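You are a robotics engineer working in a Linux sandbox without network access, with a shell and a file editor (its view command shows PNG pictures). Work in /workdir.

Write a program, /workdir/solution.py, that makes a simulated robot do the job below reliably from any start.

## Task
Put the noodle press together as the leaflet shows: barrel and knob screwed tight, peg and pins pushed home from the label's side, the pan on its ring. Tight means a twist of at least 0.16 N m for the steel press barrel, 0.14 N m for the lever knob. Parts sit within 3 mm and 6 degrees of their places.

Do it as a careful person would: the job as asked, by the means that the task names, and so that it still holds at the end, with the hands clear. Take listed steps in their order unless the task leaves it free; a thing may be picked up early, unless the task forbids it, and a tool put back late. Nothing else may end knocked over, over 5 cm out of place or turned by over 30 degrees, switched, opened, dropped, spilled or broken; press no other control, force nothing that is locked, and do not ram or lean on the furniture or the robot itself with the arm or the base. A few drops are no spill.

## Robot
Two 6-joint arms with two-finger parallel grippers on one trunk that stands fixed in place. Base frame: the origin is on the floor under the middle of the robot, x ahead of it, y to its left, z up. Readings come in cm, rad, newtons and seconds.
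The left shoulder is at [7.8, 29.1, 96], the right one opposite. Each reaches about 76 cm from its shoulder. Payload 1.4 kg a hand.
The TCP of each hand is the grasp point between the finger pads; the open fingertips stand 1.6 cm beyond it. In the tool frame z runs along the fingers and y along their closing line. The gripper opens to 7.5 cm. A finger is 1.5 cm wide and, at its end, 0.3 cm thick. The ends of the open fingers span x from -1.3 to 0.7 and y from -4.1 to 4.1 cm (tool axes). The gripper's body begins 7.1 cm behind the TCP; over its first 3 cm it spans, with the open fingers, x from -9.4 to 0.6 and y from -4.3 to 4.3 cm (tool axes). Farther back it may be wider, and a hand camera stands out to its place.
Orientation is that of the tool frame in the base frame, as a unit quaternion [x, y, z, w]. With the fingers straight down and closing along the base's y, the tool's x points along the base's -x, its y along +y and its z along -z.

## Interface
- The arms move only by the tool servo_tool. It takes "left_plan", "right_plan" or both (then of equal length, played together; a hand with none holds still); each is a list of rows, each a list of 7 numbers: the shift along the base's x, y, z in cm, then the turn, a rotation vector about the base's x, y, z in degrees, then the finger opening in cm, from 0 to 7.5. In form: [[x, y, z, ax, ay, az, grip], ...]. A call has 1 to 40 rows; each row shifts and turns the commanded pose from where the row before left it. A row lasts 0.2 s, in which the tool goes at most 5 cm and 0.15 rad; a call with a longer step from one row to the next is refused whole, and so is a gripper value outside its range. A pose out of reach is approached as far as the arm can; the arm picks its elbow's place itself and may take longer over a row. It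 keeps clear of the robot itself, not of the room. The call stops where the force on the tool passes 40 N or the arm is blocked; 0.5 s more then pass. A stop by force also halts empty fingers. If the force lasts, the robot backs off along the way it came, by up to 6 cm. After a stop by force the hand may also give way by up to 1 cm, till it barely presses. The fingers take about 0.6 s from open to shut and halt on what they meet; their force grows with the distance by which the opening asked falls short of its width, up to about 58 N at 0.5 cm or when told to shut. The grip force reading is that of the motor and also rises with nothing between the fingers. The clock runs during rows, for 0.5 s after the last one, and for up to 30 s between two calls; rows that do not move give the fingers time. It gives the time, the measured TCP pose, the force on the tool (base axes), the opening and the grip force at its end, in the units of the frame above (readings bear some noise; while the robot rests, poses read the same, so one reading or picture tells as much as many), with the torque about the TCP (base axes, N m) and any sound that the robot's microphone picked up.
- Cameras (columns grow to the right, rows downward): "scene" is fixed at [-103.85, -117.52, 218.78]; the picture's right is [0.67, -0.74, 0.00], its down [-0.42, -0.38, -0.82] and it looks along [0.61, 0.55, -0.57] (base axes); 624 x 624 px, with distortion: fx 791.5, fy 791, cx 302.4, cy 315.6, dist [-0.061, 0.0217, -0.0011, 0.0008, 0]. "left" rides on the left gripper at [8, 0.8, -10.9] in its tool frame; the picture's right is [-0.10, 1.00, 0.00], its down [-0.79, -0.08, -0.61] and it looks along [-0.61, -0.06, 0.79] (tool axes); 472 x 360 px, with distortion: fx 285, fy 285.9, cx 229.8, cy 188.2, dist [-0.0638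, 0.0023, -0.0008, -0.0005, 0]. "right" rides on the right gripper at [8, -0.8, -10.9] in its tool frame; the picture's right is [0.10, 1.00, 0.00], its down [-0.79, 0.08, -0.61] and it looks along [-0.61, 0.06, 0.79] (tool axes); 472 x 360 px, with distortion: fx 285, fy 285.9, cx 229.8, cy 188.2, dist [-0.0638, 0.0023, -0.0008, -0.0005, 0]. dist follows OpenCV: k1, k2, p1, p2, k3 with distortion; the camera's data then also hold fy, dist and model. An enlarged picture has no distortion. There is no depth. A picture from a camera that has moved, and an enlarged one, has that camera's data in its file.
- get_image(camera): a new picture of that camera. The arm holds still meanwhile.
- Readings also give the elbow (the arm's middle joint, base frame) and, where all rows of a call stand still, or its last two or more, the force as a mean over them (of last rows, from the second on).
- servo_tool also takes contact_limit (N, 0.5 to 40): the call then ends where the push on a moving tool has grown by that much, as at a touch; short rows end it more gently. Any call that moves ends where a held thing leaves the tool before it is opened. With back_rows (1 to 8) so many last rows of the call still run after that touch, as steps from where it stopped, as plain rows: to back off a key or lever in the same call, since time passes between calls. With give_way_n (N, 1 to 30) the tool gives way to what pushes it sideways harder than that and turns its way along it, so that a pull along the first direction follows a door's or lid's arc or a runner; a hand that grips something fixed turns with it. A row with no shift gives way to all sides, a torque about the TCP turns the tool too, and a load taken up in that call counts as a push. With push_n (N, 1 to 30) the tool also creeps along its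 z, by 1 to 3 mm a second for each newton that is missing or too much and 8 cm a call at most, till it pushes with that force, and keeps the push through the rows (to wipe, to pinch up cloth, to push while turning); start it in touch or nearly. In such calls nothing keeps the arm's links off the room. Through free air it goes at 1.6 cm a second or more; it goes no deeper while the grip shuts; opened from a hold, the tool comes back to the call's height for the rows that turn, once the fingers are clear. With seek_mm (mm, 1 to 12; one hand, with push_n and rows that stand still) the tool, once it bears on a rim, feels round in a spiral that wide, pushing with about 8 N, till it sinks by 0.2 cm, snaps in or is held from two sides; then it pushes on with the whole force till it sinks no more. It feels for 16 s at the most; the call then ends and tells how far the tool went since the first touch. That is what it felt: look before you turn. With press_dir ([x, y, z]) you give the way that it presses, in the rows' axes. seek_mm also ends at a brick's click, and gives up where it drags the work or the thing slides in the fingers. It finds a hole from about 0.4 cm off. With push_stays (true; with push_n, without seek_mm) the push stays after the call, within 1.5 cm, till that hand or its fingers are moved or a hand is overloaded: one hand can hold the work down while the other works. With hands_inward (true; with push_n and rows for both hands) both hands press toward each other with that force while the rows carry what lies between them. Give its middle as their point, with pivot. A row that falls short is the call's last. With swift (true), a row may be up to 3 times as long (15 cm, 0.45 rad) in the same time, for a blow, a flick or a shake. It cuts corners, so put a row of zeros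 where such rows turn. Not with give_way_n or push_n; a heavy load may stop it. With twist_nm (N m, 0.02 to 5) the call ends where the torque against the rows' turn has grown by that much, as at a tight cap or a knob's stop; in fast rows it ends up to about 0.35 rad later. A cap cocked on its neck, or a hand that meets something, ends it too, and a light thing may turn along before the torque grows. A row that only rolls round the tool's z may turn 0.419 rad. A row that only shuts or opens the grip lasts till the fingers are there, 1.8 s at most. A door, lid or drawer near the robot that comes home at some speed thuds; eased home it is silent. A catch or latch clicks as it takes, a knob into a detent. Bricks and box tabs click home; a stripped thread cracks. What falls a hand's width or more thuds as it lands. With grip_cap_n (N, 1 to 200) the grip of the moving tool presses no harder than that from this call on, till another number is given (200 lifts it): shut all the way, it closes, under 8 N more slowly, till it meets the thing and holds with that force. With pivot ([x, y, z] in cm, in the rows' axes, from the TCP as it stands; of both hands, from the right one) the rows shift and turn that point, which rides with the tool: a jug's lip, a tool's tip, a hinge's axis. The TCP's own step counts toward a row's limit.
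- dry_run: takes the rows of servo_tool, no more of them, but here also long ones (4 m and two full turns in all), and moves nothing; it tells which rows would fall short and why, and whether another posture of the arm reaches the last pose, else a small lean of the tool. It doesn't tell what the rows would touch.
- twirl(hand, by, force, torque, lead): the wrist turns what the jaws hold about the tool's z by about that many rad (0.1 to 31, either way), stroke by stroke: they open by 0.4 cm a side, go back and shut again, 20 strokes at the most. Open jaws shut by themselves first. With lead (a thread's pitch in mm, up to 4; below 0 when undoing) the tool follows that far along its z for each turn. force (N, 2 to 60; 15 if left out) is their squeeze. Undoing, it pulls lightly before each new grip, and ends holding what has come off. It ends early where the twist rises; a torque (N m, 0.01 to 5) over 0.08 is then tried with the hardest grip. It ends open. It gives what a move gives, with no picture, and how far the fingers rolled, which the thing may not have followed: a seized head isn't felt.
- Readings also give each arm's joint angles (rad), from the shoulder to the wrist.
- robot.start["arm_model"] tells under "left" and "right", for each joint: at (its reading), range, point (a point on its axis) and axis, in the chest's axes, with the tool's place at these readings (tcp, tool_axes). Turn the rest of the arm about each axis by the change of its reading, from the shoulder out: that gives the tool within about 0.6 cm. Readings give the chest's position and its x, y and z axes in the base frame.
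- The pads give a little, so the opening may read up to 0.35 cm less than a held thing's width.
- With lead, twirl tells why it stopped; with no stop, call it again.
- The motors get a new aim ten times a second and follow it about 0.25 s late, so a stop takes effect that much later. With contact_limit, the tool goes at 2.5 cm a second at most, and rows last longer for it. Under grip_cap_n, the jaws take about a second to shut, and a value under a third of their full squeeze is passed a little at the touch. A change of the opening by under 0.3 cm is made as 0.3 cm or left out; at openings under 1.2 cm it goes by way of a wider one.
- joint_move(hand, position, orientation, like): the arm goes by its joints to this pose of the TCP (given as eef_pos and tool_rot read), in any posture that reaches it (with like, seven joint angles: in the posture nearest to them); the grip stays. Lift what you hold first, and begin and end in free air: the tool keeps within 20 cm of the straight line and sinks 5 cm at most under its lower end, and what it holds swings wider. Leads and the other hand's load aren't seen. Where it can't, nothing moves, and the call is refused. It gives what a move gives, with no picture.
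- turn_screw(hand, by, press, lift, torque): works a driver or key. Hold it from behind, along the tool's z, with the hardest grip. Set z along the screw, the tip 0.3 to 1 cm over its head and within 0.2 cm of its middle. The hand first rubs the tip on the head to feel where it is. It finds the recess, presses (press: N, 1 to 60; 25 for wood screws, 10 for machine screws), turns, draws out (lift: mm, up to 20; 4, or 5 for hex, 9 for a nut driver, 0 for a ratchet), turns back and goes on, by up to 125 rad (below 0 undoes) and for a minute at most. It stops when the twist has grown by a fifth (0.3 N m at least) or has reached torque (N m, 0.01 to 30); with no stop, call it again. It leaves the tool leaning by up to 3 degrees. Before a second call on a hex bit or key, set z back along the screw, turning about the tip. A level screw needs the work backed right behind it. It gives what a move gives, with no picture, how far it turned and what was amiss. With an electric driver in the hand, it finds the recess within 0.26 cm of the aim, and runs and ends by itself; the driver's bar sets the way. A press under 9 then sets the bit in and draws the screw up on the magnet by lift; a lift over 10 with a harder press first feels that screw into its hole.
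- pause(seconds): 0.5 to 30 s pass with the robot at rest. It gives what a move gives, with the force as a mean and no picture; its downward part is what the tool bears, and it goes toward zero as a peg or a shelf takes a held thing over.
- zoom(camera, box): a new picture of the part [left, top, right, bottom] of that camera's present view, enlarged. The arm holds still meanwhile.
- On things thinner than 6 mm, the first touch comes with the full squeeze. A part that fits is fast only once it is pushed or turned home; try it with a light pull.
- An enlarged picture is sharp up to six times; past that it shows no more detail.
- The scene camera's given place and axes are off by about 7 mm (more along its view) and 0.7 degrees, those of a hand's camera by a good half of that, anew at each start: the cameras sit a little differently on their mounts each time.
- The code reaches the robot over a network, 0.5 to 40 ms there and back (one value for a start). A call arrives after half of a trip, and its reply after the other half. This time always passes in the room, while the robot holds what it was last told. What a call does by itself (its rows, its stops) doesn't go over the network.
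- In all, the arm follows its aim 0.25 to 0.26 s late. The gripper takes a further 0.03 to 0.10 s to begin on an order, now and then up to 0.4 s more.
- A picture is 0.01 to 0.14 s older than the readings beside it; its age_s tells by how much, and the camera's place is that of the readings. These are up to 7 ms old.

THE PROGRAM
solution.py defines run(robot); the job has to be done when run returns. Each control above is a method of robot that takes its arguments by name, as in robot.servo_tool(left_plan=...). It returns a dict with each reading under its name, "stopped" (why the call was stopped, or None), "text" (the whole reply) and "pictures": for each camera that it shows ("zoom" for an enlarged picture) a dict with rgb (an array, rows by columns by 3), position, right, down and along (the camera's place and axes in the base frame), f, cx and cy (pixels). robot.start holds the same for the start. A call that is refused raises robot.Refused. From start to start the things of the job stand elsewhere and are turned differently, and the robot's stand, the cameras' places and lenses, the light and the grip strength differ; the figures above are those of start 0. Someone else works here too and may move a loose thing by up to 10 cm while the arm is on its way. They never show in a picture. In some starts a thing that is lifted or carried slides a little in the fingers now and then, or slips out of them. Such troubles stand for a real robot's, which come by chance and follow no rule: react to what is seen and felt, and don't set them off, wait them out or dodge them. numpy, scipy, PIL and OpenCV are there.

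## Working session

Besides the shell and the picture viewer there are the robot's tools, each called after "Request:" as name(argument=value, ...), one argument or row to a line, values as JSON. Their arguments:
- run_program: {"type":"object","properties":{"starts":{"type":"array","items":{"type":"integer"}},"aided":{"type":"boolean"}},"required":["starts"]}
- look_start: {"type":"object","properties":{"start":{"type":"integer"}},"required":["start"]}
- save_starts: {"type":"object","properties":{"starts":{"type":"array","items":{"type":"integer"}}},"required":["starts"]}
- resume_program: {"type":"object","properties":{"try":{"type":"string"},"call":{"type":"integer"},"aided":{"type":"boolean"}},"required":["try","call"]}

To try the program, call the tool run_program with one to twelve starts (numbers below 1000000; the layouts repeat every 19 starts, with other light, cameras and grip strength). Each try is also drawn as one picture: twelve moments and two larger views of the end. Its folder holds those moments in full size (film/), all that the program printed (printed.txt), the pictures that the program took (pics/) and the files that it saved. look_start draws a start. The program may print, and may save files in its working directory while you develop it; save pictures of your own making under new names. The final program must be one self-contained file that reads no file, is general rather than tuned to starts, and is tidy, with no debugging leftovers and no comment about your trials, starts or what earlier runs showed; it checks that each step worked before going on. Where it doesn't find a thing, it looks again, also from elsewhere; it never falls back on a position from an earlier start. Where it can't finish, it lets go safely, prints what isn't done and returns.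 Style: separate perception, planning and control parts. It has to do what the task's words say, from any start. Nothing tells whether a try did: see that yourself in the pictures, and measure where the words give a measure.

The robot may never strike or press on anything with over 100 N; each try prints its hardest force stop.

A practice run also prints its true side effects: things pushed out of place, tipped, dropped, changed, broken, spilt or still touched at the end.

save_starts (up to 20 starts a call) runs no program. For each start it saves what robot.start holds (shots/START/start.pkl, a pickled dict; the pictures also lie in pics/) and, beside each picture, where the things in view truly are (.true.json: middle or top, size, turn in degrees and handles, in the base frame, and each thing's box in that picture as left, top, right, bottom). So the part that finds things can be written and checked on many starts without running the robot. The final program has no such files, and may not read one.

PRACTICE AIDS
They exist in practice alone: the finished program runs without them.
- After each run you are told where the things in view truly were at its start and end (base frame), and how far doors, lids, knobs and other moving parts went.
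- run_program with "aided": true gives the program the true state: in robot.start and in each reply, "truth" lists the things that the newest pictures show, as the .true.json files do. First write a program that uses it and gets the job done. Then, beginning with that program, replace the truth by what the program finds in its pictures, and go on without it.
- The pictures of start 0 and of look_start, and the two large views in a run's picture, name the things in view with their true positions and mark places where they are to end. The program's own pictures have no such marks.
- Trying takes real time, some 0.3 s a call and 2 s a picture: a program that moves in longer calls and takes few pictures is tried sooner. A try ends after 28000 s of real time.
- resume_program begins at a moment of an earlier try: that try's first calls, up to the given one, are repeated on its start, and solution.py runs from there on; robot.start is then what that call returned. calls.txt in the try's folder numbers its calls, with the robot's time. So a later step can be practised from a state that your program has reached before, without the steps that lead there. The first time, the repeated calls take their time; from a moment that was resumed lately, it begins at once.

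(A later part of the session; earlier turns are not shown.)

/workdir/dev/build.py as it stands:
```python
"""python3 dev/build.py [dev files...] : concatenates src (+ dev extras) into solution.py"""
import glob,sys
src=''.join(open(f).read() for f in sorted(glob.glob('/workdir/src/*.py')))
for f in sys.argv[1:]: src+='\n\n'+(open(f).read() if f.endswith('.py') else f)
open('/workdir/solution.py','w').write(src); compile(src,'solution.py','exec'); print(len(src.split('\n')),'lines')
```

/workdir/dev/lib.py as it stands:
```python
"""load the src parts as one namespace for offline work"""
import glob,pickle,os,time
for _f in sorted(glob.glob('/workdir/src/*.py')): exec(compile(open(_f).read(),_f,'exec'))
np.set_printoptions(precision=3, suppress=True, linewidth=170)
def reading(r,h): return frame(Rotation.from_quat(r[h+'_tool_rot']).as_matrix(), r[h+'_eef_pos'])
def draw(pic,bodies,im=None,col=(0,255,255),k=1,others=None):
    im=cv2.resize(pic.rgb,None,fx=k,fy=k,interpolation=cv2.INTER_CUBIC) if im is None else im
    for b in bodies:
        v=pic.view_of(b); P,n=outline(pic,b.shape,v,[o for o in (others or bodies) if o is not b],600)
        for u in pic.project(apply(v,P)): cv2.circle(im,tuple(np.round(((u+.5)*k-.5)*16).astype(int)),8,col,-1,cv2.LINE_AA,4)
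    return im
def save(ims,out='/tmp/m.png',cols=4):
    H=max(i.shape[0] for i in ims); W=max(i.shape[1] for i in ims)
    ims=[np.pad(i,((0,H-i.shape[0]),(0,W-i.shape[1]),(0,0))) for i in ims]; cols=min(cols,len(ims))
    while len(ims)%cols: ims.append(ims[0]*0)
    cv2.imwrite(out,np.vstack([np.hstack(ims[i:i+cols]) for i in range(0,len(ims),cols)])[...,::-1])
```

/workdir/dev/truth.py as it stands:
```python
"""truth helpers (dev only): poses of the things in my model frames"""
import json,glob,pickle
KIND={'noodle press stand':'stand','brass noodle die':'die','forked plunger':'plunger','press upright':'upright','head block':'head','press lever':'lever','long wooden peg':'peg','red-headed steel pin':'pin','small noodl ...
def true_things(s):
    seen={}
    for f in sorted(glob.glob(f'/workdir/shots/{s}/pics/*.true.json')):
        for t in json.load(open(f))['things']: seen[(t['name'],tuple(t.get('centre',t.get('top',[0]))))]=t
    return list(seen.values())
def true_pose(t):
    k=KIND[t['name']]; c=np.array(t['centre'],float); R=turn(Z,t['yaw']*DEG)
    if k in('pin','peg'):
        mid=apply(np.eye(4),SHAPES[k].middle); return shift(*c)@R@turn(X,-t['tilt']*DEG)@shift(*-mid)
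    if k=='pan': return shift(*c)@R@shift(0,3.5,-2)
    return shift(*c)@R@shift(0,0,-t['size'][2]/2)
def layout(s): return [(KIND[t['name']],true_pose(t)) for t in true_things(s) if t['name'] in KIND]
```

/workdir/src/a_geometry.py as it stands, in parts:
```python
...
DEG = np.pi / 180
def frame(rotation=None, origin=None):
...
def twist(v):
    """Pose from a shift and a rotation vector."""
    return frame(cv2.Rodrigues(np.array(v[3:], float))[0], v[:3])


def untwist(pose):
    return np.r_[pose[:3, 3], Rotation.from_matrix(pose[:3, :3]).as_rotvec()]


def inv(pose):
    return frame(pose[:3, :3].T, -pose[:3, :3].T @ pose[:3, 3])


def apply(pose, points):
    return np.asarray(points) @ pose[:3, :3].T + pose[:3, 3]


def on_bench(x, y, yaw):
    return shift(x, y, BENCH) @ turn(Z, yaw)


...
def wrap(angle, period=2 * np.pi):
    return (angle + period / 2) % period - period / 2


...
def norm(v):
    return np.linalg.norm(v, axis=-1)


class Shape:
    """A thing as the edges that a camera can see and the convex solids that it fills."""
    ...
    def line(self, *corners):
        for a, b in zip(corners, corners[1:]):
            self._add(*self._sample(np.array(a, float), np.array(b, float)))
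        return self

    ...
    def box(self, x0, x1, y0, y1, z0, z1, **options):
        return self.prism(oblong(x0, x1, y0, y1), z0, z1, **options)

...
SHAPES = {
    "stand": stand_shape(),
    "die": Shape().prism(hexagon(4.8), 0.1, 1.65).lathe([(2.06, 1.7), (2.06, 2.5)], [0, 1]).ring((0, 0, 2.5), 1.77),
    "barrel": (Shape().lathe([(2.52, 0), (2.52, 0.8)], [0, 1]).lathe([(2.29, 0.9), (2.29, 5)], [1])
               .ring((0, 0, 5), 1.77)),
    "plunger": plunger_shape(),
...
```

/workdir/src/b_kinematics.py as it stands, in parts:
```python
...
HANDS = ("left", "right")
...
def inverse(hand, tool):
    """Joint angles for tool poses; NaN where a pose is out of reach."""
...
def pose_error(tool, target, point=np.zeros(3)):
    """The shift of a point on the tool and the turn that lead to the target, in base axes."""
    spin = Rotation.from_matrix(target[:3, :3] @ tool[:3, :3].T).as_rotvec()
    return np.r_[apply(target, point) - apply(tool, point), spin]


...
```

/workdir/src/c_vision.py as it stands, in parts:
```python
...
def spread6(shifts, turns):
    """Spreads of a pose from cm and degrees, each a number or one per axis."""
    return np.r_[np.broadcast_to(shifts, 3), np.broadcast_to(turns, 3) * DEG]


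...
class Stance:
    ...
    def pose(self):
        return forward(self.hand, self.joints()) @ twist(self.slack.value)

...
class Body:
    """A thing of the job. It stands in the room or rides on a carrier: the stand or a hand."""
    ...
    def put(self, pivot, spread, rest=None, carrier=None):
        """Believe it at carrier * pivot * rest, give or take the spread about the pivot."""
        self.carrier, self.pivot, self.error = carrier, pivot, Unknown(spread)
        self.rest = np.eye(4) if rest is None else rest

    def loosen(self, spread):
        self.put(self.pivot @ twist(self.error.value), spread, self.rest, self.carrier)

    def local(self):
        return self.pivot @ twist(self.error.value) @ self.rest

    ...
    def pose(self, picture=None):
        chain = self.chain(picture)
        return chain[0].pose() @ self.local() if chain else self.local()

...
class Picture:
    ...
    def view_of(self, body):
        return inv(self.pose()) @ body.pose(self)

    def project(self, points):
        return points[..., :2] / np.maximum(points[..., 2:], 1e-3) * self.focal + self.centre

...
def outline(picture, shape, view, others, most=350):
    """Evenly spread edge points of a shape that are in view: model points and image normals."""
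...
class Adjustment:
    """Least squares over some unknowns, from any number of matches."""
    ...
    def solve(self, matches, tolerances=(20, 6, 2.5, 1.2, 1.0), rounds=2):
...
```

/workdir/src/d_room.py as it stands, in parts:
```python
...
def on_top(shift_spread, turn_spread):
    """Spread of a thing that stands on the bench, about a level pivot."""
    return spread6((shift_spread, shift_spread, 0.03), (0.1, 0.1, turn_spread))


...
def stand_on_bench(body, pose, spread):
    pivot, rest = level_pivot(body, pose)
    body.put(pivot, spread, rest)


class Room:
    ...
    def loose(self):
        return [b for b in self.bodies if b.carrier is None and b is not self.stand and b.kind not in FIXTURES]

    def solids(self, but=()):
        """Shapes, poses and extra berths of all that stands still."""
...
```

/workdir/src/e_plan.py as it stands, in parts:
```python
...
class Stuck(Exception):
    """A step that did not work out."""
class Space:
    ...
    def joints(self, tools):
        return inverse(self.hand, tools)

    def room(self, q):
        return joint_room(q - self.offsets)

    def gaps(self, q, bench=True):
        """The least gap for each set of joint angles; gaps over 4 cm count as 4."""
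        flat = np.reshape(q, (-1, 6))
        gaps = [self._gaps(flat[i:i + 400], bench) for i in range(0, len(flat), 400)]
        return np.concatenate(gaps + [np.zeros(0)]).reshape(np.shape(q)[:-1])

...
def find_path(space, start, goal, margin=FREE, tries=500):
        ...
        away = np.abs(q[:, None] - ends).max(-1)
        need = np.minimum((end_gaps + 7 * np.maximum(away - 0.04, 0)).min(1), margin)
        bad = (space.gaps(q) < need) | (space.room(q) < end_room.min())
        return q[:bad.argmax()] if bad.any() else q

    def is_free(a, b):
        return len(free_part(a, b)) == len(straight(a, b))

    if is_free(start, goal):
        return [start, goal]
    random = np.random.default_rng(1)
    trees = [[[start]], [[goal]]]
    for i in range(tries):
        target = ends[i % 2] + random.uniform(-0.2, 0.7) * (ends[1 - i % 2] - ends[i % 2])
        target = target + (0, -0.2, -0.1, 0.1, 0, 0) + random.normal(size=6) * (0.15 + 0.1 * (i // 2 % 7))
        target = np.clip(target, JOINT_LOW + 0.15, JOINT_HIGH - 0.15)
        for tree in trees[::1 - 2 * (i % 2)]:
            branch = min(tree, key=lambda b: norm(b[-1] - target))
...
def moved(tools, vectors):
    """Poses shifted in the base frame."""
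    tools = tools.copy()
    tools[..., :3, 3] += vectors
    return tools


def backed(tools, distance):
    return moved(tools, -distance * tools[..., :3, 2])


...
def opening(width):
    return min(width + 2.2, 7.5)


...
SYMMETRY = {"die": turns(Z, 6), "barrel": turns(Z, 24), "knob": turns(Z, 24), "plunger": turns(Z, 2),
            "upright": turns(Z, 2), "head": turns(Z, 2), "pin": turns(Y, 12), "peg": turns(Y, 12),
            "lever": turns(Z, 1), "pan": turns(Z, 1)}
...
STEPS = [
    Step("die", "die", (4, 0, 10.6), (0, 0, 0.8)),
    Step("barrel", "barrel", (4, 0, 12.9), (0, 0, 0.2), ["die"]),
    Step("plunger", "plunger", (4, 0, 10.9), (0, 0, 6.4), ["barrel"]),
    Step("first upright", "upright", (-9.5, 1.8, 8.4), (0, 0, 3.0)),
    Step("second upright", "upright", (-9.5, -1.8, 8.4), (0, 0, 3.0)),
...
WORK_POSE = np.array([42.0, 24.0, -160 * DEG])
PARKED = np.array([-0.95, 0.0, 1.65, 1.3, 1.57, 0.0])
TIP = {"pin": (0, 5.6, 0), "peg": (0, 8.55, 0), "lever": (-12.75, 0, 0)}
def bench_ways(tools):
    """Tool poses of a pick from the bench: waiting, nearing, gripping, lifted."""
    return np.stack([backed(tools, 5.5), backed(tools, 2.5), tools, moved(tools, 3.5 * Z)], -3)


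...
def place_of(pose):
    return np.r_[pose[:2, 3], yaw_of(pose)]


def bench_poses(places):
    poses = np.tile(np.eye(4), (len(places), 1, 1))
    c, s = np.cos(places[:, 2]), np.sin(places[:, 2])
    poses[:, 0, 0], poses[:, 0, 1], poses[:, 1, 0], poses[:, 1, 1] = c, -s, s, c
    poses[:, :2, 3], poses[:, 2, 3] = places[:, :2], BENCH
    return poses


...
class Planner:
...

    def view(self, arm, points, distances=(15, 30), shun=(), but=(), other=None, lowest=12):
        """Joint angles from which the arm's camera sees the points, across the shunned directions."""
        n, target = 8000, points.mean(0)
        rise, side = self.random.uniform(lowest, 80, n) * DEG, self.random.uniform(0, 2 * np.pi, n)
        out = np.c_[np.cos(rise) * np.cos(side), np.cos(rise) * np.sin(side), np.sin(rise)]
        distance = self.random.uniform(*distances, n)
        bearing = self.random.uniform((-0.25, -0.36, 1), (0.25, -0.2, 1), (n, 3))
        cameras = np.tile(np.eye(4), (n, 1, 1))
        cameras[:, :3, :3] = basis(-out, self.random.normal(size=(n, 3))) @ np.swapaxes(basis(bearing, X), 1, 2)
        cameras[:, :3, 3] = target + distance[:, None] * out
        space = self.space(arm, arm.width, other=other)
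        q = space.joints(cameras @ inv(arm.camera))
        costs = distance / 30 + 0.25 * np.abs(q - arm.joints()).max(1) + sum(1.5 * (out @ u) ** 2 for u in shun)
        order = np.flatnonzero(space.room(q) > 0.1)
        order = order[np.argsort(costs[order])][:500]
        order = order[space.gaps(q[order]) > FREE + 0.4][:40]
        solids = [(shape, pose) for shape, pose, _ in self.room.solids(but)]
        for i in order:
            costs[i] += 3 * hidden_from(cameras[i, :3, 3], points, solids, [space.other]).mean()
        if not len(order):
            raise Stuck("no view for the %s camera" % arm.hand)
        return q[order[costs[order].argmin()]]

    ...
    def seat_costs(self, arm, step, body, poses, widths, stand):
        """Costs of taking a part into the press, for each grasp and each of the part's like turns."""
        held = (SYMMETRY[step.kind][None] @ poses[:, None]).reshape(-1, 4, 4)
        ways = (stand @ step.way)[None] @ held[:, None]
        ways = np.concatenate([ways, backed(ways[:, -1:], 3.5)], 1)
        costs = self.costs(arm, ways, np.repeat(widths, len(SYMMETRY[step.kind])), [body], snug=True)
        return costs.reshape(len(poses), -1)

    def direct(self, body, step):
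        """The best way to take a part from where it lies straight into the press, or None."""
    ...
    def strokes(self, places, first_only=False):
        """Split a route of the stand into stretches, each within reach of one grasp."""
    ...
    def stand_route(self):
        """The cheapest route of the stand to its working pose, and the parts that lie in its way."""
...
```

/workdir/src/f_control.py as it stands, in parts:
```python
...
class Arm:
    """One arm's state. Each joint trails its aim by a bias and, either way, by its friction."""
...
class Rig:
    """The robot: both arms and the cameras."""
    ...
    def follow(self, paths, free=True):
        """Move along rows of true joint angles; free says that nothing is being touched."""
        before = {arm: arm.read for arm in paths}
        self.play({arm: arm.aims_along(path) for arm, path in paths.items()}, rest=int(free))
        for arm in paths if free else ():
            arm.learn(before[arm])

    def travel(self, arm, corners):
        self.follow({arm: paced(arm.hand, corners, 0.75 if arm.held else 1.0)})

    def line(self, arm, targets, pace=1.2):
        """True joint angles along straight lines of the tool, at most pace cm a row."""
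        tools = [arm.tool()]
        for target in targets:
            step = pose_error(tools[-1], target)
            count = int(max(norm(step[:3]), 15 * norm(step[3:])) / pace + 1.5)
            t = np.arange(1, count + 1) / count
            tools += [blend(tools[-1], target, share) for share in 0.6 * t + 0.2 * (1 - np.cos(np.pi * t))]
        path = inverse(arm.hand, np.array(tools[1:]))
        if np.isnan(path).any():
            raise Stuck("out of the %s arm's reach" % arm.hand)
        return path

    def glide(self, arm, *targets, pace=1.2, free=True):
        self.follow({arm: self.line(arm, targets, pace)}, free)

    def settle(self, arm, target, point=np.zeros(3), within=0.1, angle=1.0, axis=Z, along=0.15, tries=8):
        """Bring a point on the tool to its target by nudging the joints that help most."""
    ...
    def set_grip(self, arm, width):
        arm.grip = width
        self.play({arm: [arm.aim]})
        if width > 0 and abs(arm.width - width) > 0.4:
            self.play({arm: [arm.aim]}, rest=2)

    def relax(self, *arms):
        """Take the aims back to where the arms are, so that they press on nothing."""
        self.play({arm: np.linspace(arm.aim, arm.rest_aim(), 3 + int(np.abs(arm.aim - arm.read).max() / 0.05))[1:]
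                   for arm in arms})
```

```bash
cd /workdir && python3 - <<'E'
p='/workdir/src/e_plan.py'; s=open(p).read()
s=s.replace('''    if is_free(start, goal):
        return''','''    if not end_gaps[1] > 0:
        raise Stuck("no room for the %s arm" % space.hand)
    if is_free(start, goal):
        return''')
open(p,'w').write(s)
E
cat > src/g_job.py <<'E'


# ======================================================================================
# The job
# ======================================================================================

WEIGHTS = {"die": 2.2, "barrel": 2.2, "pan": 1.5, "upright": 0.6, "lever": 0.6, "plunger": 0.5}
HELD_SPREAD = spread6((0.3, 0.06, 0.35), (0.8, 3.5, 0.8))


def say(*words):
    print(*words)


class Job:
    def __init__(self, robot):
        self.rig, self.room = Rig(robot), Room()
        self.arms = self.rig.arms
        self.planner = Planner(self.room, self.arms)

    # ---- moving about

    def go(self, arm, q):
        other = self.rig.other(arm)
        try:
            corners = self.planner.path(arm, q, other.joints())
        except Stuck:
            if np.abs(other.joints() - PARKED).max() < 0.1:
                raise
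            self.park(other)
            corners = self.planner.path(arm, q, other.joints())
        self.rig.travel(arm, corners)

    def park(self, arm):
        if np.abs(arm.joints() - PARKED).max() > 0.1:
            self.rig.travel(arm, self.planner.path(arm, PARKED, self.rig.other(arm).joints()))

    def begin_way(self, arm, way):
        """Go to the first pose of a way, with the other arm clear of all of it."""
        other, q = self.rig.other(arm), inverse(arm.hand, way)
        if np.isnan(q).any():
            raise Stuck("out of the %s arm's reach" % arm.hand)
        space = self.planner.space(arm, 7.5, self.room.bodies, other.joints(), load=True)
        if space.gaps(q, bench=False).min() < 2.0:
            self.park(other)
        self.go(arm, q[0])

    # ---- looking

    def calibrate(self):
        stand, random = self.room.stand, np.random.default_rng(0)
        lid = (Shape().box(0, 90, -70, 90, 60, 95.5, edges=False), np.eye(4), 0.0)
        self.room.obstacles.append(lid)
        pictures = []
        for arm in self.arms.values():
            self.park(self.rig.other(arm))
            arm.grip = 0.0
            shun = []
            for i in range(8):
                points = apply(stand.pose(), np.array([[0, 0, 10.0]]) + random.normal(size=3) * (4, 0, 0))
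                self.go(arm, self.planner.view(arm, points, (22, 45), shun[-2:], self.room.bodies, lowest=25, roam=True))
                pictures.append(self.rig.picture(arm.hand))
                shun.append(pictures[-1].pose()[:3, 2])
        self.room.obstacles.remove(lid)
        self.adjust(pictures)

    def adjust(self, pictures):
        stand, bodies = self.room.stand, self.room.bodies
        adjustment = Adjustment([b.error for b in bodies] + [u for p in pictures for u in p.unknowns])
        matches = []
        for picture in pictures:
            match = adjustment.match(picture, stand, bodies, 1.5)
            say("cal", round(match.quality, 2))
            if match.quality > 0.45:
                matches.append(match)
                adjustment.solve(matches, rounds=1)
        for _ in range(2):
            matches = [adjustment.match(p, b, bodies, 2.0) for p in pictures for b in bodies]
            adjustment.solve([m for m in matches if m.quality > 0.4])

    def refind(self, body, pictures, spread=0.6, angle=4.0):
        """Fit a thing on the bench anew; tells how far it was off, in cm."""
        before = body.pose()
        for widen in (1, 3):
            stand_on_bench(body, before, on_top(spread * widen, angle * widen))
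            quality, count = fit(pictures, [body], self.room.bodies)[body]
            say("refind", body.kind, round(quality, 2), count, body.error.value[[0, 1, 5]])
            if quality > 0.4 and count > 25:
                return norm(apply(body.pose(), body.shape.skin) - apply(before, body.shape.skin)).max()
        stand_on_bench(body, before, on_top(spread, angle))
        raise Stuck("the %s is not where it was" % body.kind)

    def look_at(self, arm, body, spread=0.6, angle=4.0):
        points = apply(body.pose(), body.shape.middle + 0.7 * (body.shape.skin[::5] - body.shape.middle))
        near = 13 + body.shape.radius
        self.go(arm, self.planner.view(arm, points, (near, near + 15), but=[body], other=self.rig.other(arm).joints()))
        return self.refind(body, [self.rig.picture(arm.hand)], spread, angle)

    # ---- taking and putting down

    def grip(self, transfer):
        arm, body = transfer.arm, transfer.body
        arm.grip = opening(transfer.width)
        self.begin_way(arm, bench_ways(body.pose() @ transfer.grasp)[:3])
        if self.refind(body, [self.rig.picture(arm.hand)]) > 1.5:
            raise Stuck("the %s has moved" % body.kind)
        way = bench_ways(body.pose() @ transfer.grasp)
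        self.rig.glide(arm, way[1])
        self.rig.glide(arm, way[2], pace=0.8)
        self.rig.settle(arm, way[2], within=0.16, angle=2.0, along=0.13, tries=3)
        self.rig.set_grip(arm, 0.0)
        say("grip", body.kind, arm.hand, arm.width, pose_error(arm.tool(), way[2]))
        if not transfer.width - 0.55 < arm.width < transfer.width + 0.3:
            self.rig.set_grip(arm, opening(transfer.width))
            self.rig.glide(arm, way[0])
            raise Stuck("missed the " + body.kind)

    def pick(self, transfer):
        arm, body = transfer.arm, transfer.body
        self.grip(transfer)
        off = untwist(inv(arm.tool()) @ body.pose() @ transfer.grasp) * (1, 0, 1, 0, 1, 0)
        body.put(twist(off), HELD_SPREAD, inv(transfer.grasp), arm)
        arm.held, arm.weight, arm.held_width = body, WEIGHTS.get(body.kind, 0.2), transfer.width
        self.rig.glide(arm, moved(arm.tool(), 3.5 * Z), pace=0.9)

    def let_go(self, arm, room=2.2, back=5.5):
        self.rig.relax(arm)
        arm.held = None
        self.rig.set_grip(arm, min(arm.width + room, 7.5))
        self.rig.glide(arm, backed(arm.tool(), back))

    def put_down(self, arm, spot):
        body = arm.held
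        self.begin_way(arm, bench_ways(spot @ inv(body.local()))[::-1])
        body.loosen(HELD_SPREAD)
        say("in hand", fit([self.rig.picture(arm.hand)], [body], self.room.bodies)[body], body.error.value)
        tool, foot = spot @ inv(body.local()), apply(body.local(), np.zeros(3))
        self.rig.glide(arm, moved(tool, 0.6 * Z))
        self.rig.settle(arm, moved(tool, 0.6 * Z), foot, within=0.4, angle=0.8, along=0.2, tries=3)
        self.rig.glide(arm, moved(arm.tool(), (tool[2, 3] - arm.tool()[2, 3] - 0.25) * Z), pace=0.3, free=False)
        stand_on_bench(body, moved(spot, np.r_[(arm.tool() - tool)[:2, 3], 0]), on_top(0.3, 3))
        self.let_go(arm)
        self.refind(body, [self.rig.picture(arm.hand)])

    def relay(self, body, step, keep_out):
        transfer = self.planner.relay(body, step, keep_out)
        say("relay", body.kind, transfer.arm.hand, place_of(transfer.spot), transfer.cost)
        self.pick(transfer)
        self.put_down(transfer.arm, transfer.spot)

    # ---- moving the stand

    def drag(self, transfer, places):
        arm, stand = transfer.arm, self.room.stand
        self.grip(transfer)
        grasp = inv(stand.pose()) @ arm.tool()
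        tools = bench_poses(places) @ grasp
        path = self.rig.line(arm, tools[1:], pace=2.0)
        self.rig.follow({arm: path}, free=False)
        say("drag lag", pose_error(arm.tool(), tools[-1]))
        self.rig.relax(arm)
        say("relaxed", pose_error(arm.tool(), tools[-1]))
        stand_on_bench(stand, on_bench(*place_of(arm.tool() @ inv(grasp))), on_top(1, 4))
        self.let_go(arm)
        self.look_at(arm, stand, 1.0, 4.0)

    def place_stand(self):
        for _ in range(8):
            off = place_of(self.room.stand.pose()) - WORK_POSE
            if norm(off[:2]) < 1.5 and abs(wrap(off[2])) < 4 * DEG:
                return
            places, blocking = self.planner.stand_route()
            say("route", places[0], len(places), [b.kind for b in blocking])
            for body in blocking:
                self.relay(body, [s for s in STEPS if s.kind == body.kind][-1], places)
            self.drag(*self.planner.strokes(places, first_only=True)[0])

    # ---- putting a part into the press

    def fetch(self, step):
        for _ in range(3):
            bodies = [b for b in self.room.loose() if b.kind == step.kind]
            transfers = [t for t in (self.planner.direct(b, step) for b in bodies) if t]
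            if transfers:
                transfer = min(transfers, key=lambda t: t.cost)
                say("fetch", step.name, transfer.arm.hand, transfer.cost, transfer.grasp[:3, 2])
                self.pick(transfer)
                return transfer.arm
            self.relay(bodies[0], step, place_of(self.room.stand.pose())[None])
        raise Stuck("no grasp of the %s reaches the press" % step.kind)

    def watch(self, arm, step, way):
        """Bring the other hand's camera to where it sees the part meet the press."""
        other, stand, body = self.rig.other(arm), self.room.stand, arm.held
        tip = apply(stand.pose() @ step.way[1], TIP.get(step.kind, np.zeros(3)))
        points = tip - np.outer([0.3, 1.0, 2.0], stand.pose()[:3, :3] @ step.inward)
        own = tip - (way[1] @ arm.camera)[:3, 3]
        other.grip = 0.0
        shun = [own / norm(own), 0.6 * stand.pose()[:3, :3] @ step.inward]
        self.go(other, self.planner.view(other, points, (16, 40), shun, other=inverse(arm.hand, way)))

    def measure(self, arm, step):
        """Fit the press and the held part, in the holding arm's own frame."""
        other, stand, body = self.rig.other(arm), self.room.stand, arm.held
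        pictures = [self.rig.picture(arm.hand), self.rig.picture(other.hand)]
        other.stance.slack.spread = spread6(0.2, 0.4)
        stand_on_bench(stand, on_bench(*place_of(stand.pose())), spread6((0.4, 0.4, 0.12), (0.3, 0.3, 1.5)))
        body.loosen(HELD_SPREAD)
        found = fit(pictures, [stand, body], self.room.bodies, [other.stance.slack])
        say("measure", [(round(q, 2), n) for q, n in found.values()], "stand", stand.error.value, "part", body.error.value,
            "slack", other.stance.slack.value)

    def line_up(self, arm, step):
        stand, body = self.room.stand, arm.held
        costs = self.planner.seat_costs(arm, step, body, inv(body.local())[None], np.array([arm.held_width]), stand.pose())[0]
        like = SYMMETRY[step.kind][costs.argmin()]
        say("line up", step.name, costs.min())

        def way():
            return stand.pose() @ step.way @ like @ inv(body.local())

        self.begin_way(arm, way())
        self.watch(arm, step, way())
        self.measure(arm, step)
        for _ in range(3):
            inward = stand.pose()[:3, :3] @ step.inward
            tip = apply(body.local(), TIP.get(step.kind, np.zeros(3)))
            target = moved(way()[1], -0.4 * inward)
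            if norm(pose_error(arm.tool(), target)[:3]) > 0.5:
                self.rig.glide(arm, target, pace=0.6)
            self.rig.settle(arm, target, tip, within=0.07, angle=0.8, axis=inward, along=0.2)
            self.measure(arm, step)
            miss = pose_error(arm.tool(), way()[1], tip)
            say("miss", miss)
            if norm(np.cross(miss[:3], inward)) < 0.12 and norm(miss[3:]) < 1.5 * DEG:
                break
        return way()[-1], inward, like

    def seat(self, arm, step, like):
        body = arm.held
        body.put(step.seat, spread6(0.1, 1.0), like, self.room.stand)
        self.room.seated[step.name] = body

    def insert(self, arm, step):
        goal, inward, like = self.line_up(arm, step)
        self.rig.glide(arm, moved(goal, 0.4 * inward), pace=0.4, free=False)
        say("inserted", step.name, "short by", pose_error(arm.tool(), goal), arm.force)
        self.seat(arm, step, like)
        self.let_go(arm, 0.9, 4.0)
E
python3 - <<'E'
p='/workdir/src/e_plan.py'; s=open(p).read()
s=s.replace("other=None, lowest=12):","other=None, lowest=12, roam=False):")
s=s.replace('''        order = np.flatnonzero(space.room(q) > 0.1)
''','''        if roam:
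            costs -= 0.6 * np.minimum(np.abs(q - arm.joints())[:, 3:], 1.3).sum(1)
        order = np.flatnonzero(space.room(q) > 0.1)
''')
s=s.replace('''        solids = [(shape, pose) for shape, pose, _ in self.room.solids(but)]
''','''        solids = [(b.shape, b.pose()) for b in self.room.bodies if b not in but and not isinstance(b.carrier, Arm)]
''')
open(p,'w').write(s)
E
cat > dev/hooks.py <<'E'
# ---- dev hooks
import pickle, time, json, traceback, os
np.set_printoptions(precision=2, suppress=True, linewidth=200)
exec(open('/workdir/dev/truth.py').read())
DEV=dict(n=0,calls=0,t0=time.time(),truth={})
def say(*w): print('[%d]'%DEV['calls'],*[(round(x,2) if isinstance(x,float) else x) for x in w],flush=True)
def draw(pic,bodies,im=None,col=(0,255,255),k=1,others=None):
    im=cv2.resize(pic.rgb,None,fx=k,fy=k,interpolation=cv2.INTER_CUBIC) if im is None else im
    for b in bodies:
        v=pic.view_of(b); P,n=outline(pic,b.shape,v,[o for o in (others or bodies) if o is not b],300)
        for u in pic.project(apply(v,P)): cv2.circle(im,tuple(np.round(((u+.5)*k-.5)*16).astype(int)),8,col,-1,cv2.LINE_AA,4)
    return im
_fit=fit
def fit(pictures,targets,bodies,*a,**k):
    r=_fit(pictures,targets,bodies,*a,**k)
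    ims=[draw(p,targets,others=bodies) for p in pictures[:3]]; H=max(i.shape[0] for i in ims)
    cv2.imwrite('fit_%04d_%s.jpg'%(DEV['calls'],targets[-1].kind),np.hstack([np.pad(i,((0,H-i.shape[0]),(0,0),(0,0))) for i in ims])[...,::-1],[1,92])
    return r
class Spy:
    def __init__(s,robot): s._r=robot; s.start=robot.start; s.Refused=robot.Refused
    def __getattr__(s,name):
        f=getattr(s._r,name)
        def g(**k):
            DEV['calls']+=1; r=f(**k); DEV['last']=r
            snd=[l for l in r['text'].split('\n') if any(w in l.lower() for w in('sound','heard','microph','reach'))]
            if snd or r.get('stopped'): say('!!',snd,r.get('stopped'))
            return r
        return g
def truth_room(job,things,noise=1.0):
    rng=np.random.default_rng(0); room=job.room; room.bodies.clear()
    for t in things:
        if t['name'] not in KIND: continue
        b=Body(KIND[t['name']],np.eye(4),np.ones(6)); stand_on_bench(b,moved(true_pose(t),noise*np.r_[rng.normal(size=2)*.2,0]),on_top(.3,2)); room.bodies.append(b)
        if b.kind=='stand': room.stand=b
    g=np.array([(x,y) for x in np.arange(10,90,1.5) for y in np.arange(-60,90,1.5)]); ins=(g[:,0]>25)&(g[:,0]<73)&(g[:,1]>-42)&(g[:,1]<72)
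    room.bench,room.off_bench=g[ins],g[~ins]
class _P(pickle.Pickler):
    def persistent_id(s,o):
        if isinstance(o,Spy): return 'robot'
        if isinstance(o,type) and o.__name__ in globals() and globals()[o.__name__] is o and o.__module__==Job.__module__: return 'class:'+o.__name__
        for k,v in SHAPES.items():
            if o is v: return 'shape:'+k
    def reducer_override(s,o):
        if type(o).__module__==Job.__module__ and not isinstance(o,type): return object.__new__,(type(o),),o.__dict__
        return NotImplemented
def checkpoint(job,name):
    job.planner.known_grasps={}
    with open('ck_%s.pkl'%name.replace(' ','_'),'wb') as f: _P(f).dump((DEV['calls'],job))
    say('CHECKPOINT',name,'real %.0f s'%(time.time()-DEV['t0']))
def restore(robot,path):
    class U(pickle.Unpickler):
        def persistent_load(s,p): return robot if p=='robot' else globals()[p[6:]] if p[0]=='c' else SHAPES[p[6:]]
    DEV['calls'],job=U(open(path,'rb')).load(); return job
E
cat > dev/exp1.py <<'E'
def run(robot):
    robot=Spy(robot); job=Job(robot); truth_room(job,true_things(0))
    try:
        job.calibrate()
        for h,a in job.arms.items(): say(h,a.calibration.offsets.value/DEG,a.calibration.mount.value[:3],a.calibration.mount.value[3:]/DEG)
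        say([(b.kind,place_of(b.pose()).round(2)) for b in job.room.bodies])
        checkpoint(job,'cal')
        job.place_stand(); checkpoint(job,'stand')
        for step in STEPS[:1]:
            job.insert(job.fetch(step),step); checkpoint(job,step.name)
    except Exception: traceback.print_exc(file=__import__('sys').stdout)
E
cat > dev/fake.py <<'E'
"""offline stand-in for the robot: ideal motion, no pictures; perception is patched out"""
class FakeRobot:
    Refused=RuntimeError
    def __init__(s,start):
        s.start=start; s.T={h:frame(Rotation.from_quat(start[h+'_tool_rot']).as_matrix(),start[h+'_eef_pos']) for h in HANDS}; s.w={h:7.5 for h in HANDS}; s.time=0; s.hold={}; s.calls=0; s.pics=0
    def reply(s):
        r=dict(stopped=None,text='')
        for h in HANDS:
            T=s.T[h]; q=inverse(h,T); assert np.isfinite(q).all()
            r.update({h+'_tool_rot':Rotation.from_matrix(T[:3,:3]).as_quat(),h+'_eef_pos':T[:3,3].copy(),h+'_grip_width':s.w[h],h+'_torque':np.zeros(3),h+'_contact_force':np.zeros(3),h+'_joint angles':np.insert(q,2,0)})
        return r
    def servo_tool(s,**k):
        s.calls+=1
        for h in HANDS:
            rows=k.get(h+'_plan',[]); assert len(rows)<=40
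            for r in rows:
                assert norm(np.array(r[:3]))<=5 and norm(np.array(r[3:6]))*DEG<=.15 and 0<=r[6]<=7.5,r
                T=s.T[h]; s.T[h]=frame(cv2.Rodrigues(np.array(r[3:6])*DEG)[0]@T[:3,:3],T[:3,3]+r[:3]); s.w[h]=max(r[6],s.hold.get(h,0))
        s.time+=.5+.2*max(len(k.get(h+'_plan',[])) for h in HANDS)
        return s.reply()
def fake_job(s,start=None):
    global DEAD_BAND,WEIGHTS
    DEAD_BAND=np.full(6,1e-6); WEIGHTS={}
    robot=FakeRobot(pickle.load(open(f'/workdir/shots/{s}/start.pkl','rb'))); job=Job(robot); truth_room(job,true_things(s),0)
    def pic(*a,**k): robot.pics+=1
    job.rig.picture=pic; grip=job.grip; let=job.let_go
    def g(t): robot.hold[t.arm.hand]=t.width; grip(t)
    def l(arm,*a,**k): let(arm,*a,**k); robot.hold[arm.hand]=0
    job.grip=g; job.let_go=l
    return robot,job
def fit(pictures,targets,bodies,*a,**k): return {b:(.9,100) for b in targets}
Arm.learn=lambda s,b:None
E
cat > /tmp/f1.py <<'E'
exec(open('/workdir/dev/lib.py').read()); exec(open('/workdir/dev/hooks.py').read()); exec(open('/workdir/dev/fake.py').read())
import sys
_say=say
def say(*w):
    if w[0] in('relay','route','fetch','line up'): _say(*w,'t=%.1f'%(time.time()-DEV['t0']))
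for s in map(int,sys.argv[1:]):
    robot,job=fake_job(s); print('==',s)
    try:
        job.place_stand()
        for step in STEPS: job.insert(job.fetch(step),step)
    except Stuck as e: print('STUCK',e,traceback.extract_tb(e.__traceback__)[-3:][0].name)
    print(robot.calls,robot.pics,robot.time)
E
python3 /tmp/f1.py 0 2>&1 | tail -50
```

```text
== 0
STUCK no route for the stand <module>
0 0 0
```

```bash
cd /workdir && sed -i 's/ins=(g\[:,0\]>25)/ins=(g[:,0]>21)/' dev/hooks.py && python3 /tmp/f1.py 0 2>&1 | tail -50
```

```text
== 0
[0] route [52.9  15.2  -1.52] 20 ['plunger', 'upright', 'lever', 'peg'] t=0.4
[0] relay plunger left [32.5  60.    2.75] 3.12 t=0.7
[0] relay upright left [31.   51.    2.75] 3.67 t=1.0
[0] relay lever left [56.5  49.5  -2.36] 5.13 t=1.3
[0] relay peg right [25.   -3.45  0.  ] 4.26 t=3.8
[0] fetch die left 2.37 [ 0.25  0.43 -0.87] t=4.1
[0] line up die 1.09 t=4.1
[0] fetch barrel left 1.16 [ 0.  0. -1.] t=4.9
[0] line up barrel 0.64 t=5.0
[0] fetch plunger left 1.52 [-0.5   0.   -0.87] t=5.6
[0] line up plunger 0.86 t=5.6
[0] fetch first upright left 1.24 [-0.5   0.   -0.87] t=6.2
[0] line up first upright 0.69 t=6.3
STUCK no room for the left arm go
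104 30 255.39999999999995
```

```bash
cd /workdir && python3 dev/build.py dev/hooks.py dev/exp1.py
```

```text
1818 lines
```

Request:
run_program(
  starts=[0],
)

```text
start 0: the program ran to its end; ended at 336 s after 201 calls; force stops 0; side effects: none; picture: runs/013_start0/film.png
truly, at the start (base frame, cm): noodle press stand middle [52.9, 15.2, 83.9], turned -87.0 degrees; brass noodle die middle [61.3, 42.9, 75.2], turned -36.0 degrees; forked plunger middle [52.4, 40.0, 79.0], turned 163.0 degrees; press upright middle [55.1, -18.6, 82.5], turned 0.0 degrees; press upright middle [36.4, 24.6, 82.5], turned -130.0 degrees; head block middle [34.7, 3.2, 74.9], turned -87.0 degrees; press lever middle [28.0, 31.1, 75.3], turned 93.0 degrees; long wooden peg middle [29.9, 10.4, 74.6], turned -104.0 degrees; red-headed steel pin middle [30.4, -24.8, 74.6], turned -137.0 degrees; red-headed steel pin middle [56.5, -25.8, 74.6], turned 82.0 degrees; small noodle pan middle [44.7, 57.0, 76.0], turned -162.0 degrees; steel press barrel middle [38.3, 40.7, 76.5], turned 119.0 degrees; lever knob middle [63.6, -7.6, 75.7], turned -87.0 degrees; pin rest middle [34.5, -10.0, 75.0], turned -90.0 degrees; slotted block middle [52.0, -7.0, 75.3], turned -90.0 degrees
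truly, at the end (base frame, cm): noodle press stand middle [44.1, 22.9, 83.9], turned -155.0 degrees; brass noodle die middle [61.3, 42.9, 75.2], turned -36.0 degrees; forked plunger middle [52.4, 40.0, 79.0], turned 163.0 degrees; press upright middle [55.1, -18.6, 82.5], turned 0.0 degrees; press upright middle [31.1, 52.7, 82.5], turned 157.0 degrees; head block middle [34.7, 3.2, 74.9], turned -87.0 degrees; press lever middle [41.1, -20.7, 75.3], turned 91.0 degrees; long wooden peg middle [26.3, 1.0, 74.6], turned 0.0 degrees; red-headed steel pin middle [30.4, -24.8, 74.6], turned -137.0 degrees; red-headed steel pin middle [56.5, -25.8, 74.6], turned 82.0 degrees; small noodle pan middle [44.7, 57.0, 76.0], turned -162.0 degrees; steel press barrel middle [38.3, 40.7, 76.5], turned 119.0 degrees; lever knob middle [63.6, -7.6, 75.7], turned -87.0 degrees; pin rest middle [34.5, -10.0, 75.0], turned -90.0 degrees; slotted block middle [52.0, -7.0, 75.3], turned -90.0 degrees; noodle press leaflet middle [80.0, 12.8, 87.3], turned -93.0 degrees
33  0.48 -0.01  0.01  0.02 -0.07]
[117] refind stand 0.64 377 [-0.22 -0.19  0.01]
[117] route [42.69 22.61 -2.72] 4 []
[119] refind stand 0.7 299 [0.17 0.37 0.  ]
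[125] grip stand left 1.78 [-0.03  0.17  0.14  0.01 -0.01  0.  ]
[126] drag lag [-0.55  0.31 -0.04  0.    0.02 -0.07]
[127] relaxed [-0.51  0.32  0.02  0.    0.02 -0.08]
[132] refind stand 0.6 226 [-0.37 -0.28  0.  ]
[132] route [42.82 22.71 -2.71] 4 []
[134] refind stand 0.71 296 [0.19 0.34 0.  ]
[140] grip stand left 1.78 [-0.25  0.04 -0.37  0.01  0.    0.  ]
[141] drag lag [-0.64  0.3  -0.07  0.    0.02 -0.07]
[142] relaxed [-0.61  0.09 -0.02 -0.    0.02 -0.08]
[147] refind stand 0.67 325 [-0.81 -0.44 -0.  ]
[147] route [42.51 22.81 -2.71] 4 []
[149] refind stand 0.7 296 [0.39 0.25 0.01]
[155] grip stand left 1.78 [-0.06  0.14 -0.21  0.01 -0.01 -0.  ]
[156] drag lag [-0.57  0.23 -0.01 -0.    0.03 -0.07]
[157] relaxed [-0.58  0.19  0.   -0.    0.03 -0.07]
[162] refind stand 0.59 326 [-0.63 -0.55  0.01]
[162] route [42.69 22.67 -2.71] 5 []
[164] refind stand 0.72 296 [0.29 0.53 0.01]
[167] grip stand left 1.78 [-0.1   0.19  0.14  0.01 -0.    0.  ]
[168] drag lag [-0.66  0.05 -0.09 -0.    0.02 -0.08]
[169] relaxed [-0.62  0.08  0.01 -0.    0.02 -0.08]
[174] refind stand 0.69 287 [-0.53 -0.73  0.  ]
[174] route [42.74 22.59 -2.71] 4 []
[176] refind stand 0.69 284 [0.3  0.69 0.01]
[179] grip stand left 1.78 [-0.11  0.12  0.01  0.01  0.01 -0.  ]
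[180] drag lag [-0.66 -0.01 -0.08 -0.    0.02 -0.08]
[181] relaxed [-0.66 -0.11 -0.02 -0.    0.02 -0.08]
[186] refind stand 0.71 282 [-0.58 -0.74  0.  ]
[186] route [42.73 22.73 -2.71] 4 []
[188] refind stand 0.7 293 [0.16 0.47 0.  ]
[194] grip stand left 1.78 [ 0.1   0.1   0.27  0.   -0.02 -0.  ]
[195] drag lag [-0.56  0.12 -0.    0.01  0.02 -0.08]
[196] relaxed [-0.54  0.09  0.03  0.    0.02 -0.09]
[201] refind stand 0.71 300 [-0.4  -0.22  0.  ]
[201] CHECKPOINT stand real 326 s
Traceback (most recent call last):
  File "solution.py", line 1816, in run
    job.insert(job.fetch(step),step); checkpoint(job,step.name)
               ~~~~~~~~~^^^^^^
  File "solution.py", line 1689, in fetch
    self.relay(bodies[0], step, place_of(self.room.stand.pose())[None])
    ~~~~~~~~~~^^^^^^^^^^^^^^^^^^^^^^^^^^^^^^^^^^^^^^^^^^^^^^^^^^^^^^^^^
  File "solution.py", line 1646, in relay
    transfer = self.planner.relay(body, step, keep_out)
  File "solution.py", line 1221, in relay
    raise Stuck("no way to take the " + body.kind)
<run_path>.Stuck: no way to take the die
```

```bash
cd /workdir; head -62 runs/013_start0/printed.txt | cut -c1-330; ls runs/013_start0 | head -50 | tr '\n' ' '
```

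```text
[34] cal 0.68
[34] cal 0.63
[34] cal 0.59
[34] cal 0.59
[34] cal 0.65
[34] cal 0.66
[34] cal 0.65
[34] cal 0.65
[34] cal 0.72
[34] cal 0.73
[34] cal 0.68
[34] cal 0.72
[34] cal 0.76
[34] cal 0.64
[34] cal 0.73
[34] cal 0.71
[34] left [-0.79  0.08 -0.8   3.63 -1.49 -0.47] [-0.18 -0.03  0.25] [-0.21  0.03  0.07]
[34] right [ 0.27 -0.06 -1.32  4.66  1.32 -0.39] [-0.16 -0.5  -0.38] [-0.22 -0.15 -0.1 ]
[34] [('stand', array([51.85, 15.21, -1.53])), ('die', array([60.38, 42.87, -0.64])), ('plunger', array([51.34, 40.17,  2.85])), ('upright', array([ 53.95, -18.68,  -0.01])), ('upright', array([35.33, 24.59, -2.26])), ('head', array([33.51,  3.16, -1.52])), ('lever', array([26.86, 31.13,  1.63])), ('peg', array([25.54, 11.19, -1
[34] CHECKPOINT cal real 83 s
[34] route [51.85 15.21 -1.53] 22 ['upright', 'lever', 'peg']
[34] relay upright left [29.5  52.5   2.75] 3.57
[37] refind upright 0.73 139 [-0.29 -0.01 -0.01]
[43] grip upright left 1.56 [-0.03 -0.08  0.11  0.01  0.   -0.01]
[46] in hand (0.7195361994981857, 164) [-0.02  0.08  0.01 -0.   -0.    0.  ]
[52] refind upright 0.7 133 [-0.03  0.54 -0.02]
[52] relay lever right [ 40.   -21.     1.57] 6.56
[55] refind lever 0.6 273 [-0.37  0.4  -0.  ]
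[61] grip lever right 1.74 [ 0.05  0.06 -0.08  0.01  0.01 -0.  ]
[64] in hand (0.6374523073725032, 290) [-0.1   0.08 -0.07  0.   -0.02  0.01]
[70] refind lever 0.73 260 [-0.23  0.06  0.01]
[70] relay peg right [25.   -1.95  0.  ] 4.5
[72] refind peg 0.76 100 [-0.42  0.33 -0.  ]
[74] !! ["right hand out of reach, approached as far as the arm can: row 4 (row 4: the arm would meet the robot's body; short by 0.4 cm and 0.0 rad)"] None
[76] !! ["right hand out of reach, approached as far as the arm can: row 1 (row 1: the arm would meet the robot's body; short by 0.5 cm and 0.035 rad)"] None
[78] grip peg right 1.47 [ 0.12  0.01 -0.03 -0.01 -0.01 -0.01]
[81] in hand (0.8172486943280315, 77) [ 0.15  0.06 -0.04 -0.    0.   -0.  ]
[89] refind peg 0.69 98 [-0.13 -0.06  0.01]
[91] refind stand 0.6 298 [-0.23  0.1  -0.  ]
[96] grip stand left 3.59 [0.02 0.05 0.12 0.   0.   0.  ]
[98] drag lag [-1.56  0.34  0.69  0.02  0.03 -0.03]
[99] relaxed [-1.54  0.45  0.83  0.02  0.03 -0.04]
[104] refind stand 0.57 365 [ 0.69 -1.49  0.21]
[104] route [44.93 21.35 -2.54] 6 []
[106] refind stand 0.7 288 [-0.36  0.26  0.  ]
[110] grip stand left 1.78 [-0.2   0.04  0.13  0.   -0.   -0.  ]
[111] drag lag [-0.54  0.48 -0.03  0.01  0.03 -0.09]
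[112] relaxed [-0.33  0.48 -0.01  0.01  0.02 -0.07]
[117] refind stand 0.64 377 [-0.22 -0.19  0.01]
[117] route [42.69 22.61 -2.72] 4 []
[119] refind stand 0.7 299 [0.17 0.37 0.  ]
[125] grip stand left 1.78 [-0.03  0.17  0.14  0.01 -0.01  0.  ]
[126] drag lag [-0.55  0.31 -0.04  0.    0.02 -0.07]
[127] relaxed [-0.51  0.32  0.02  0.    0.02 -0.08]
[132] refind stand 0.6 226 [-0.37 -0.28  0.  ]
[132] route [42.82 22.71 -2.71] 4 []
[134] refind stand 0.71 296 [0.19 0.34 0.  ]
[140] grip stand left 1.78 [-0.25  0.04 -0.37  0.01  0.    0.  ]
[141] drag lag [-0.64  0.3  -0.07  0.    0.02 -0.07]
[142] relaxed [-0.61  0.09 -0.02 -0.    0.02 -0.08]
[147] refind stand 0.67 325 [-0.81 -0.44 -0.  ]
[147] route [42.51 22.81 -2.71] 4 []
calls.txt ck_cal.pkl ck_stand.pkl film film.png fit_0037_upright.jpg fit_0046_upright.jpg fit_0052_upright.jpg fit_0055_lever.jpg fit_0064_lever.jpg fit_0070_lever.jpg fit_0072_peg.jpg fit_0081_peg.jpg fit_0089_peg.jpg fit_0091_stand.jpg fit_0104_stand.jpg fit_0106_stand.jpg fit_0117_stand.jpg fit_0119_stand.jpg fit_0132_stand.jpg fit_0134_stand.jpg fit_0147_stand.jpg fit_0149_stand.jpg fit_0162_stand.jpg fit_0164_stand.jpg fit_0174_stand.jpg fit_0176_stand.jpg fit_0186_stand.jpg fit_0188_stand.jpg fit_0201_stand.jpg pics printed.txt solution.py 
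```

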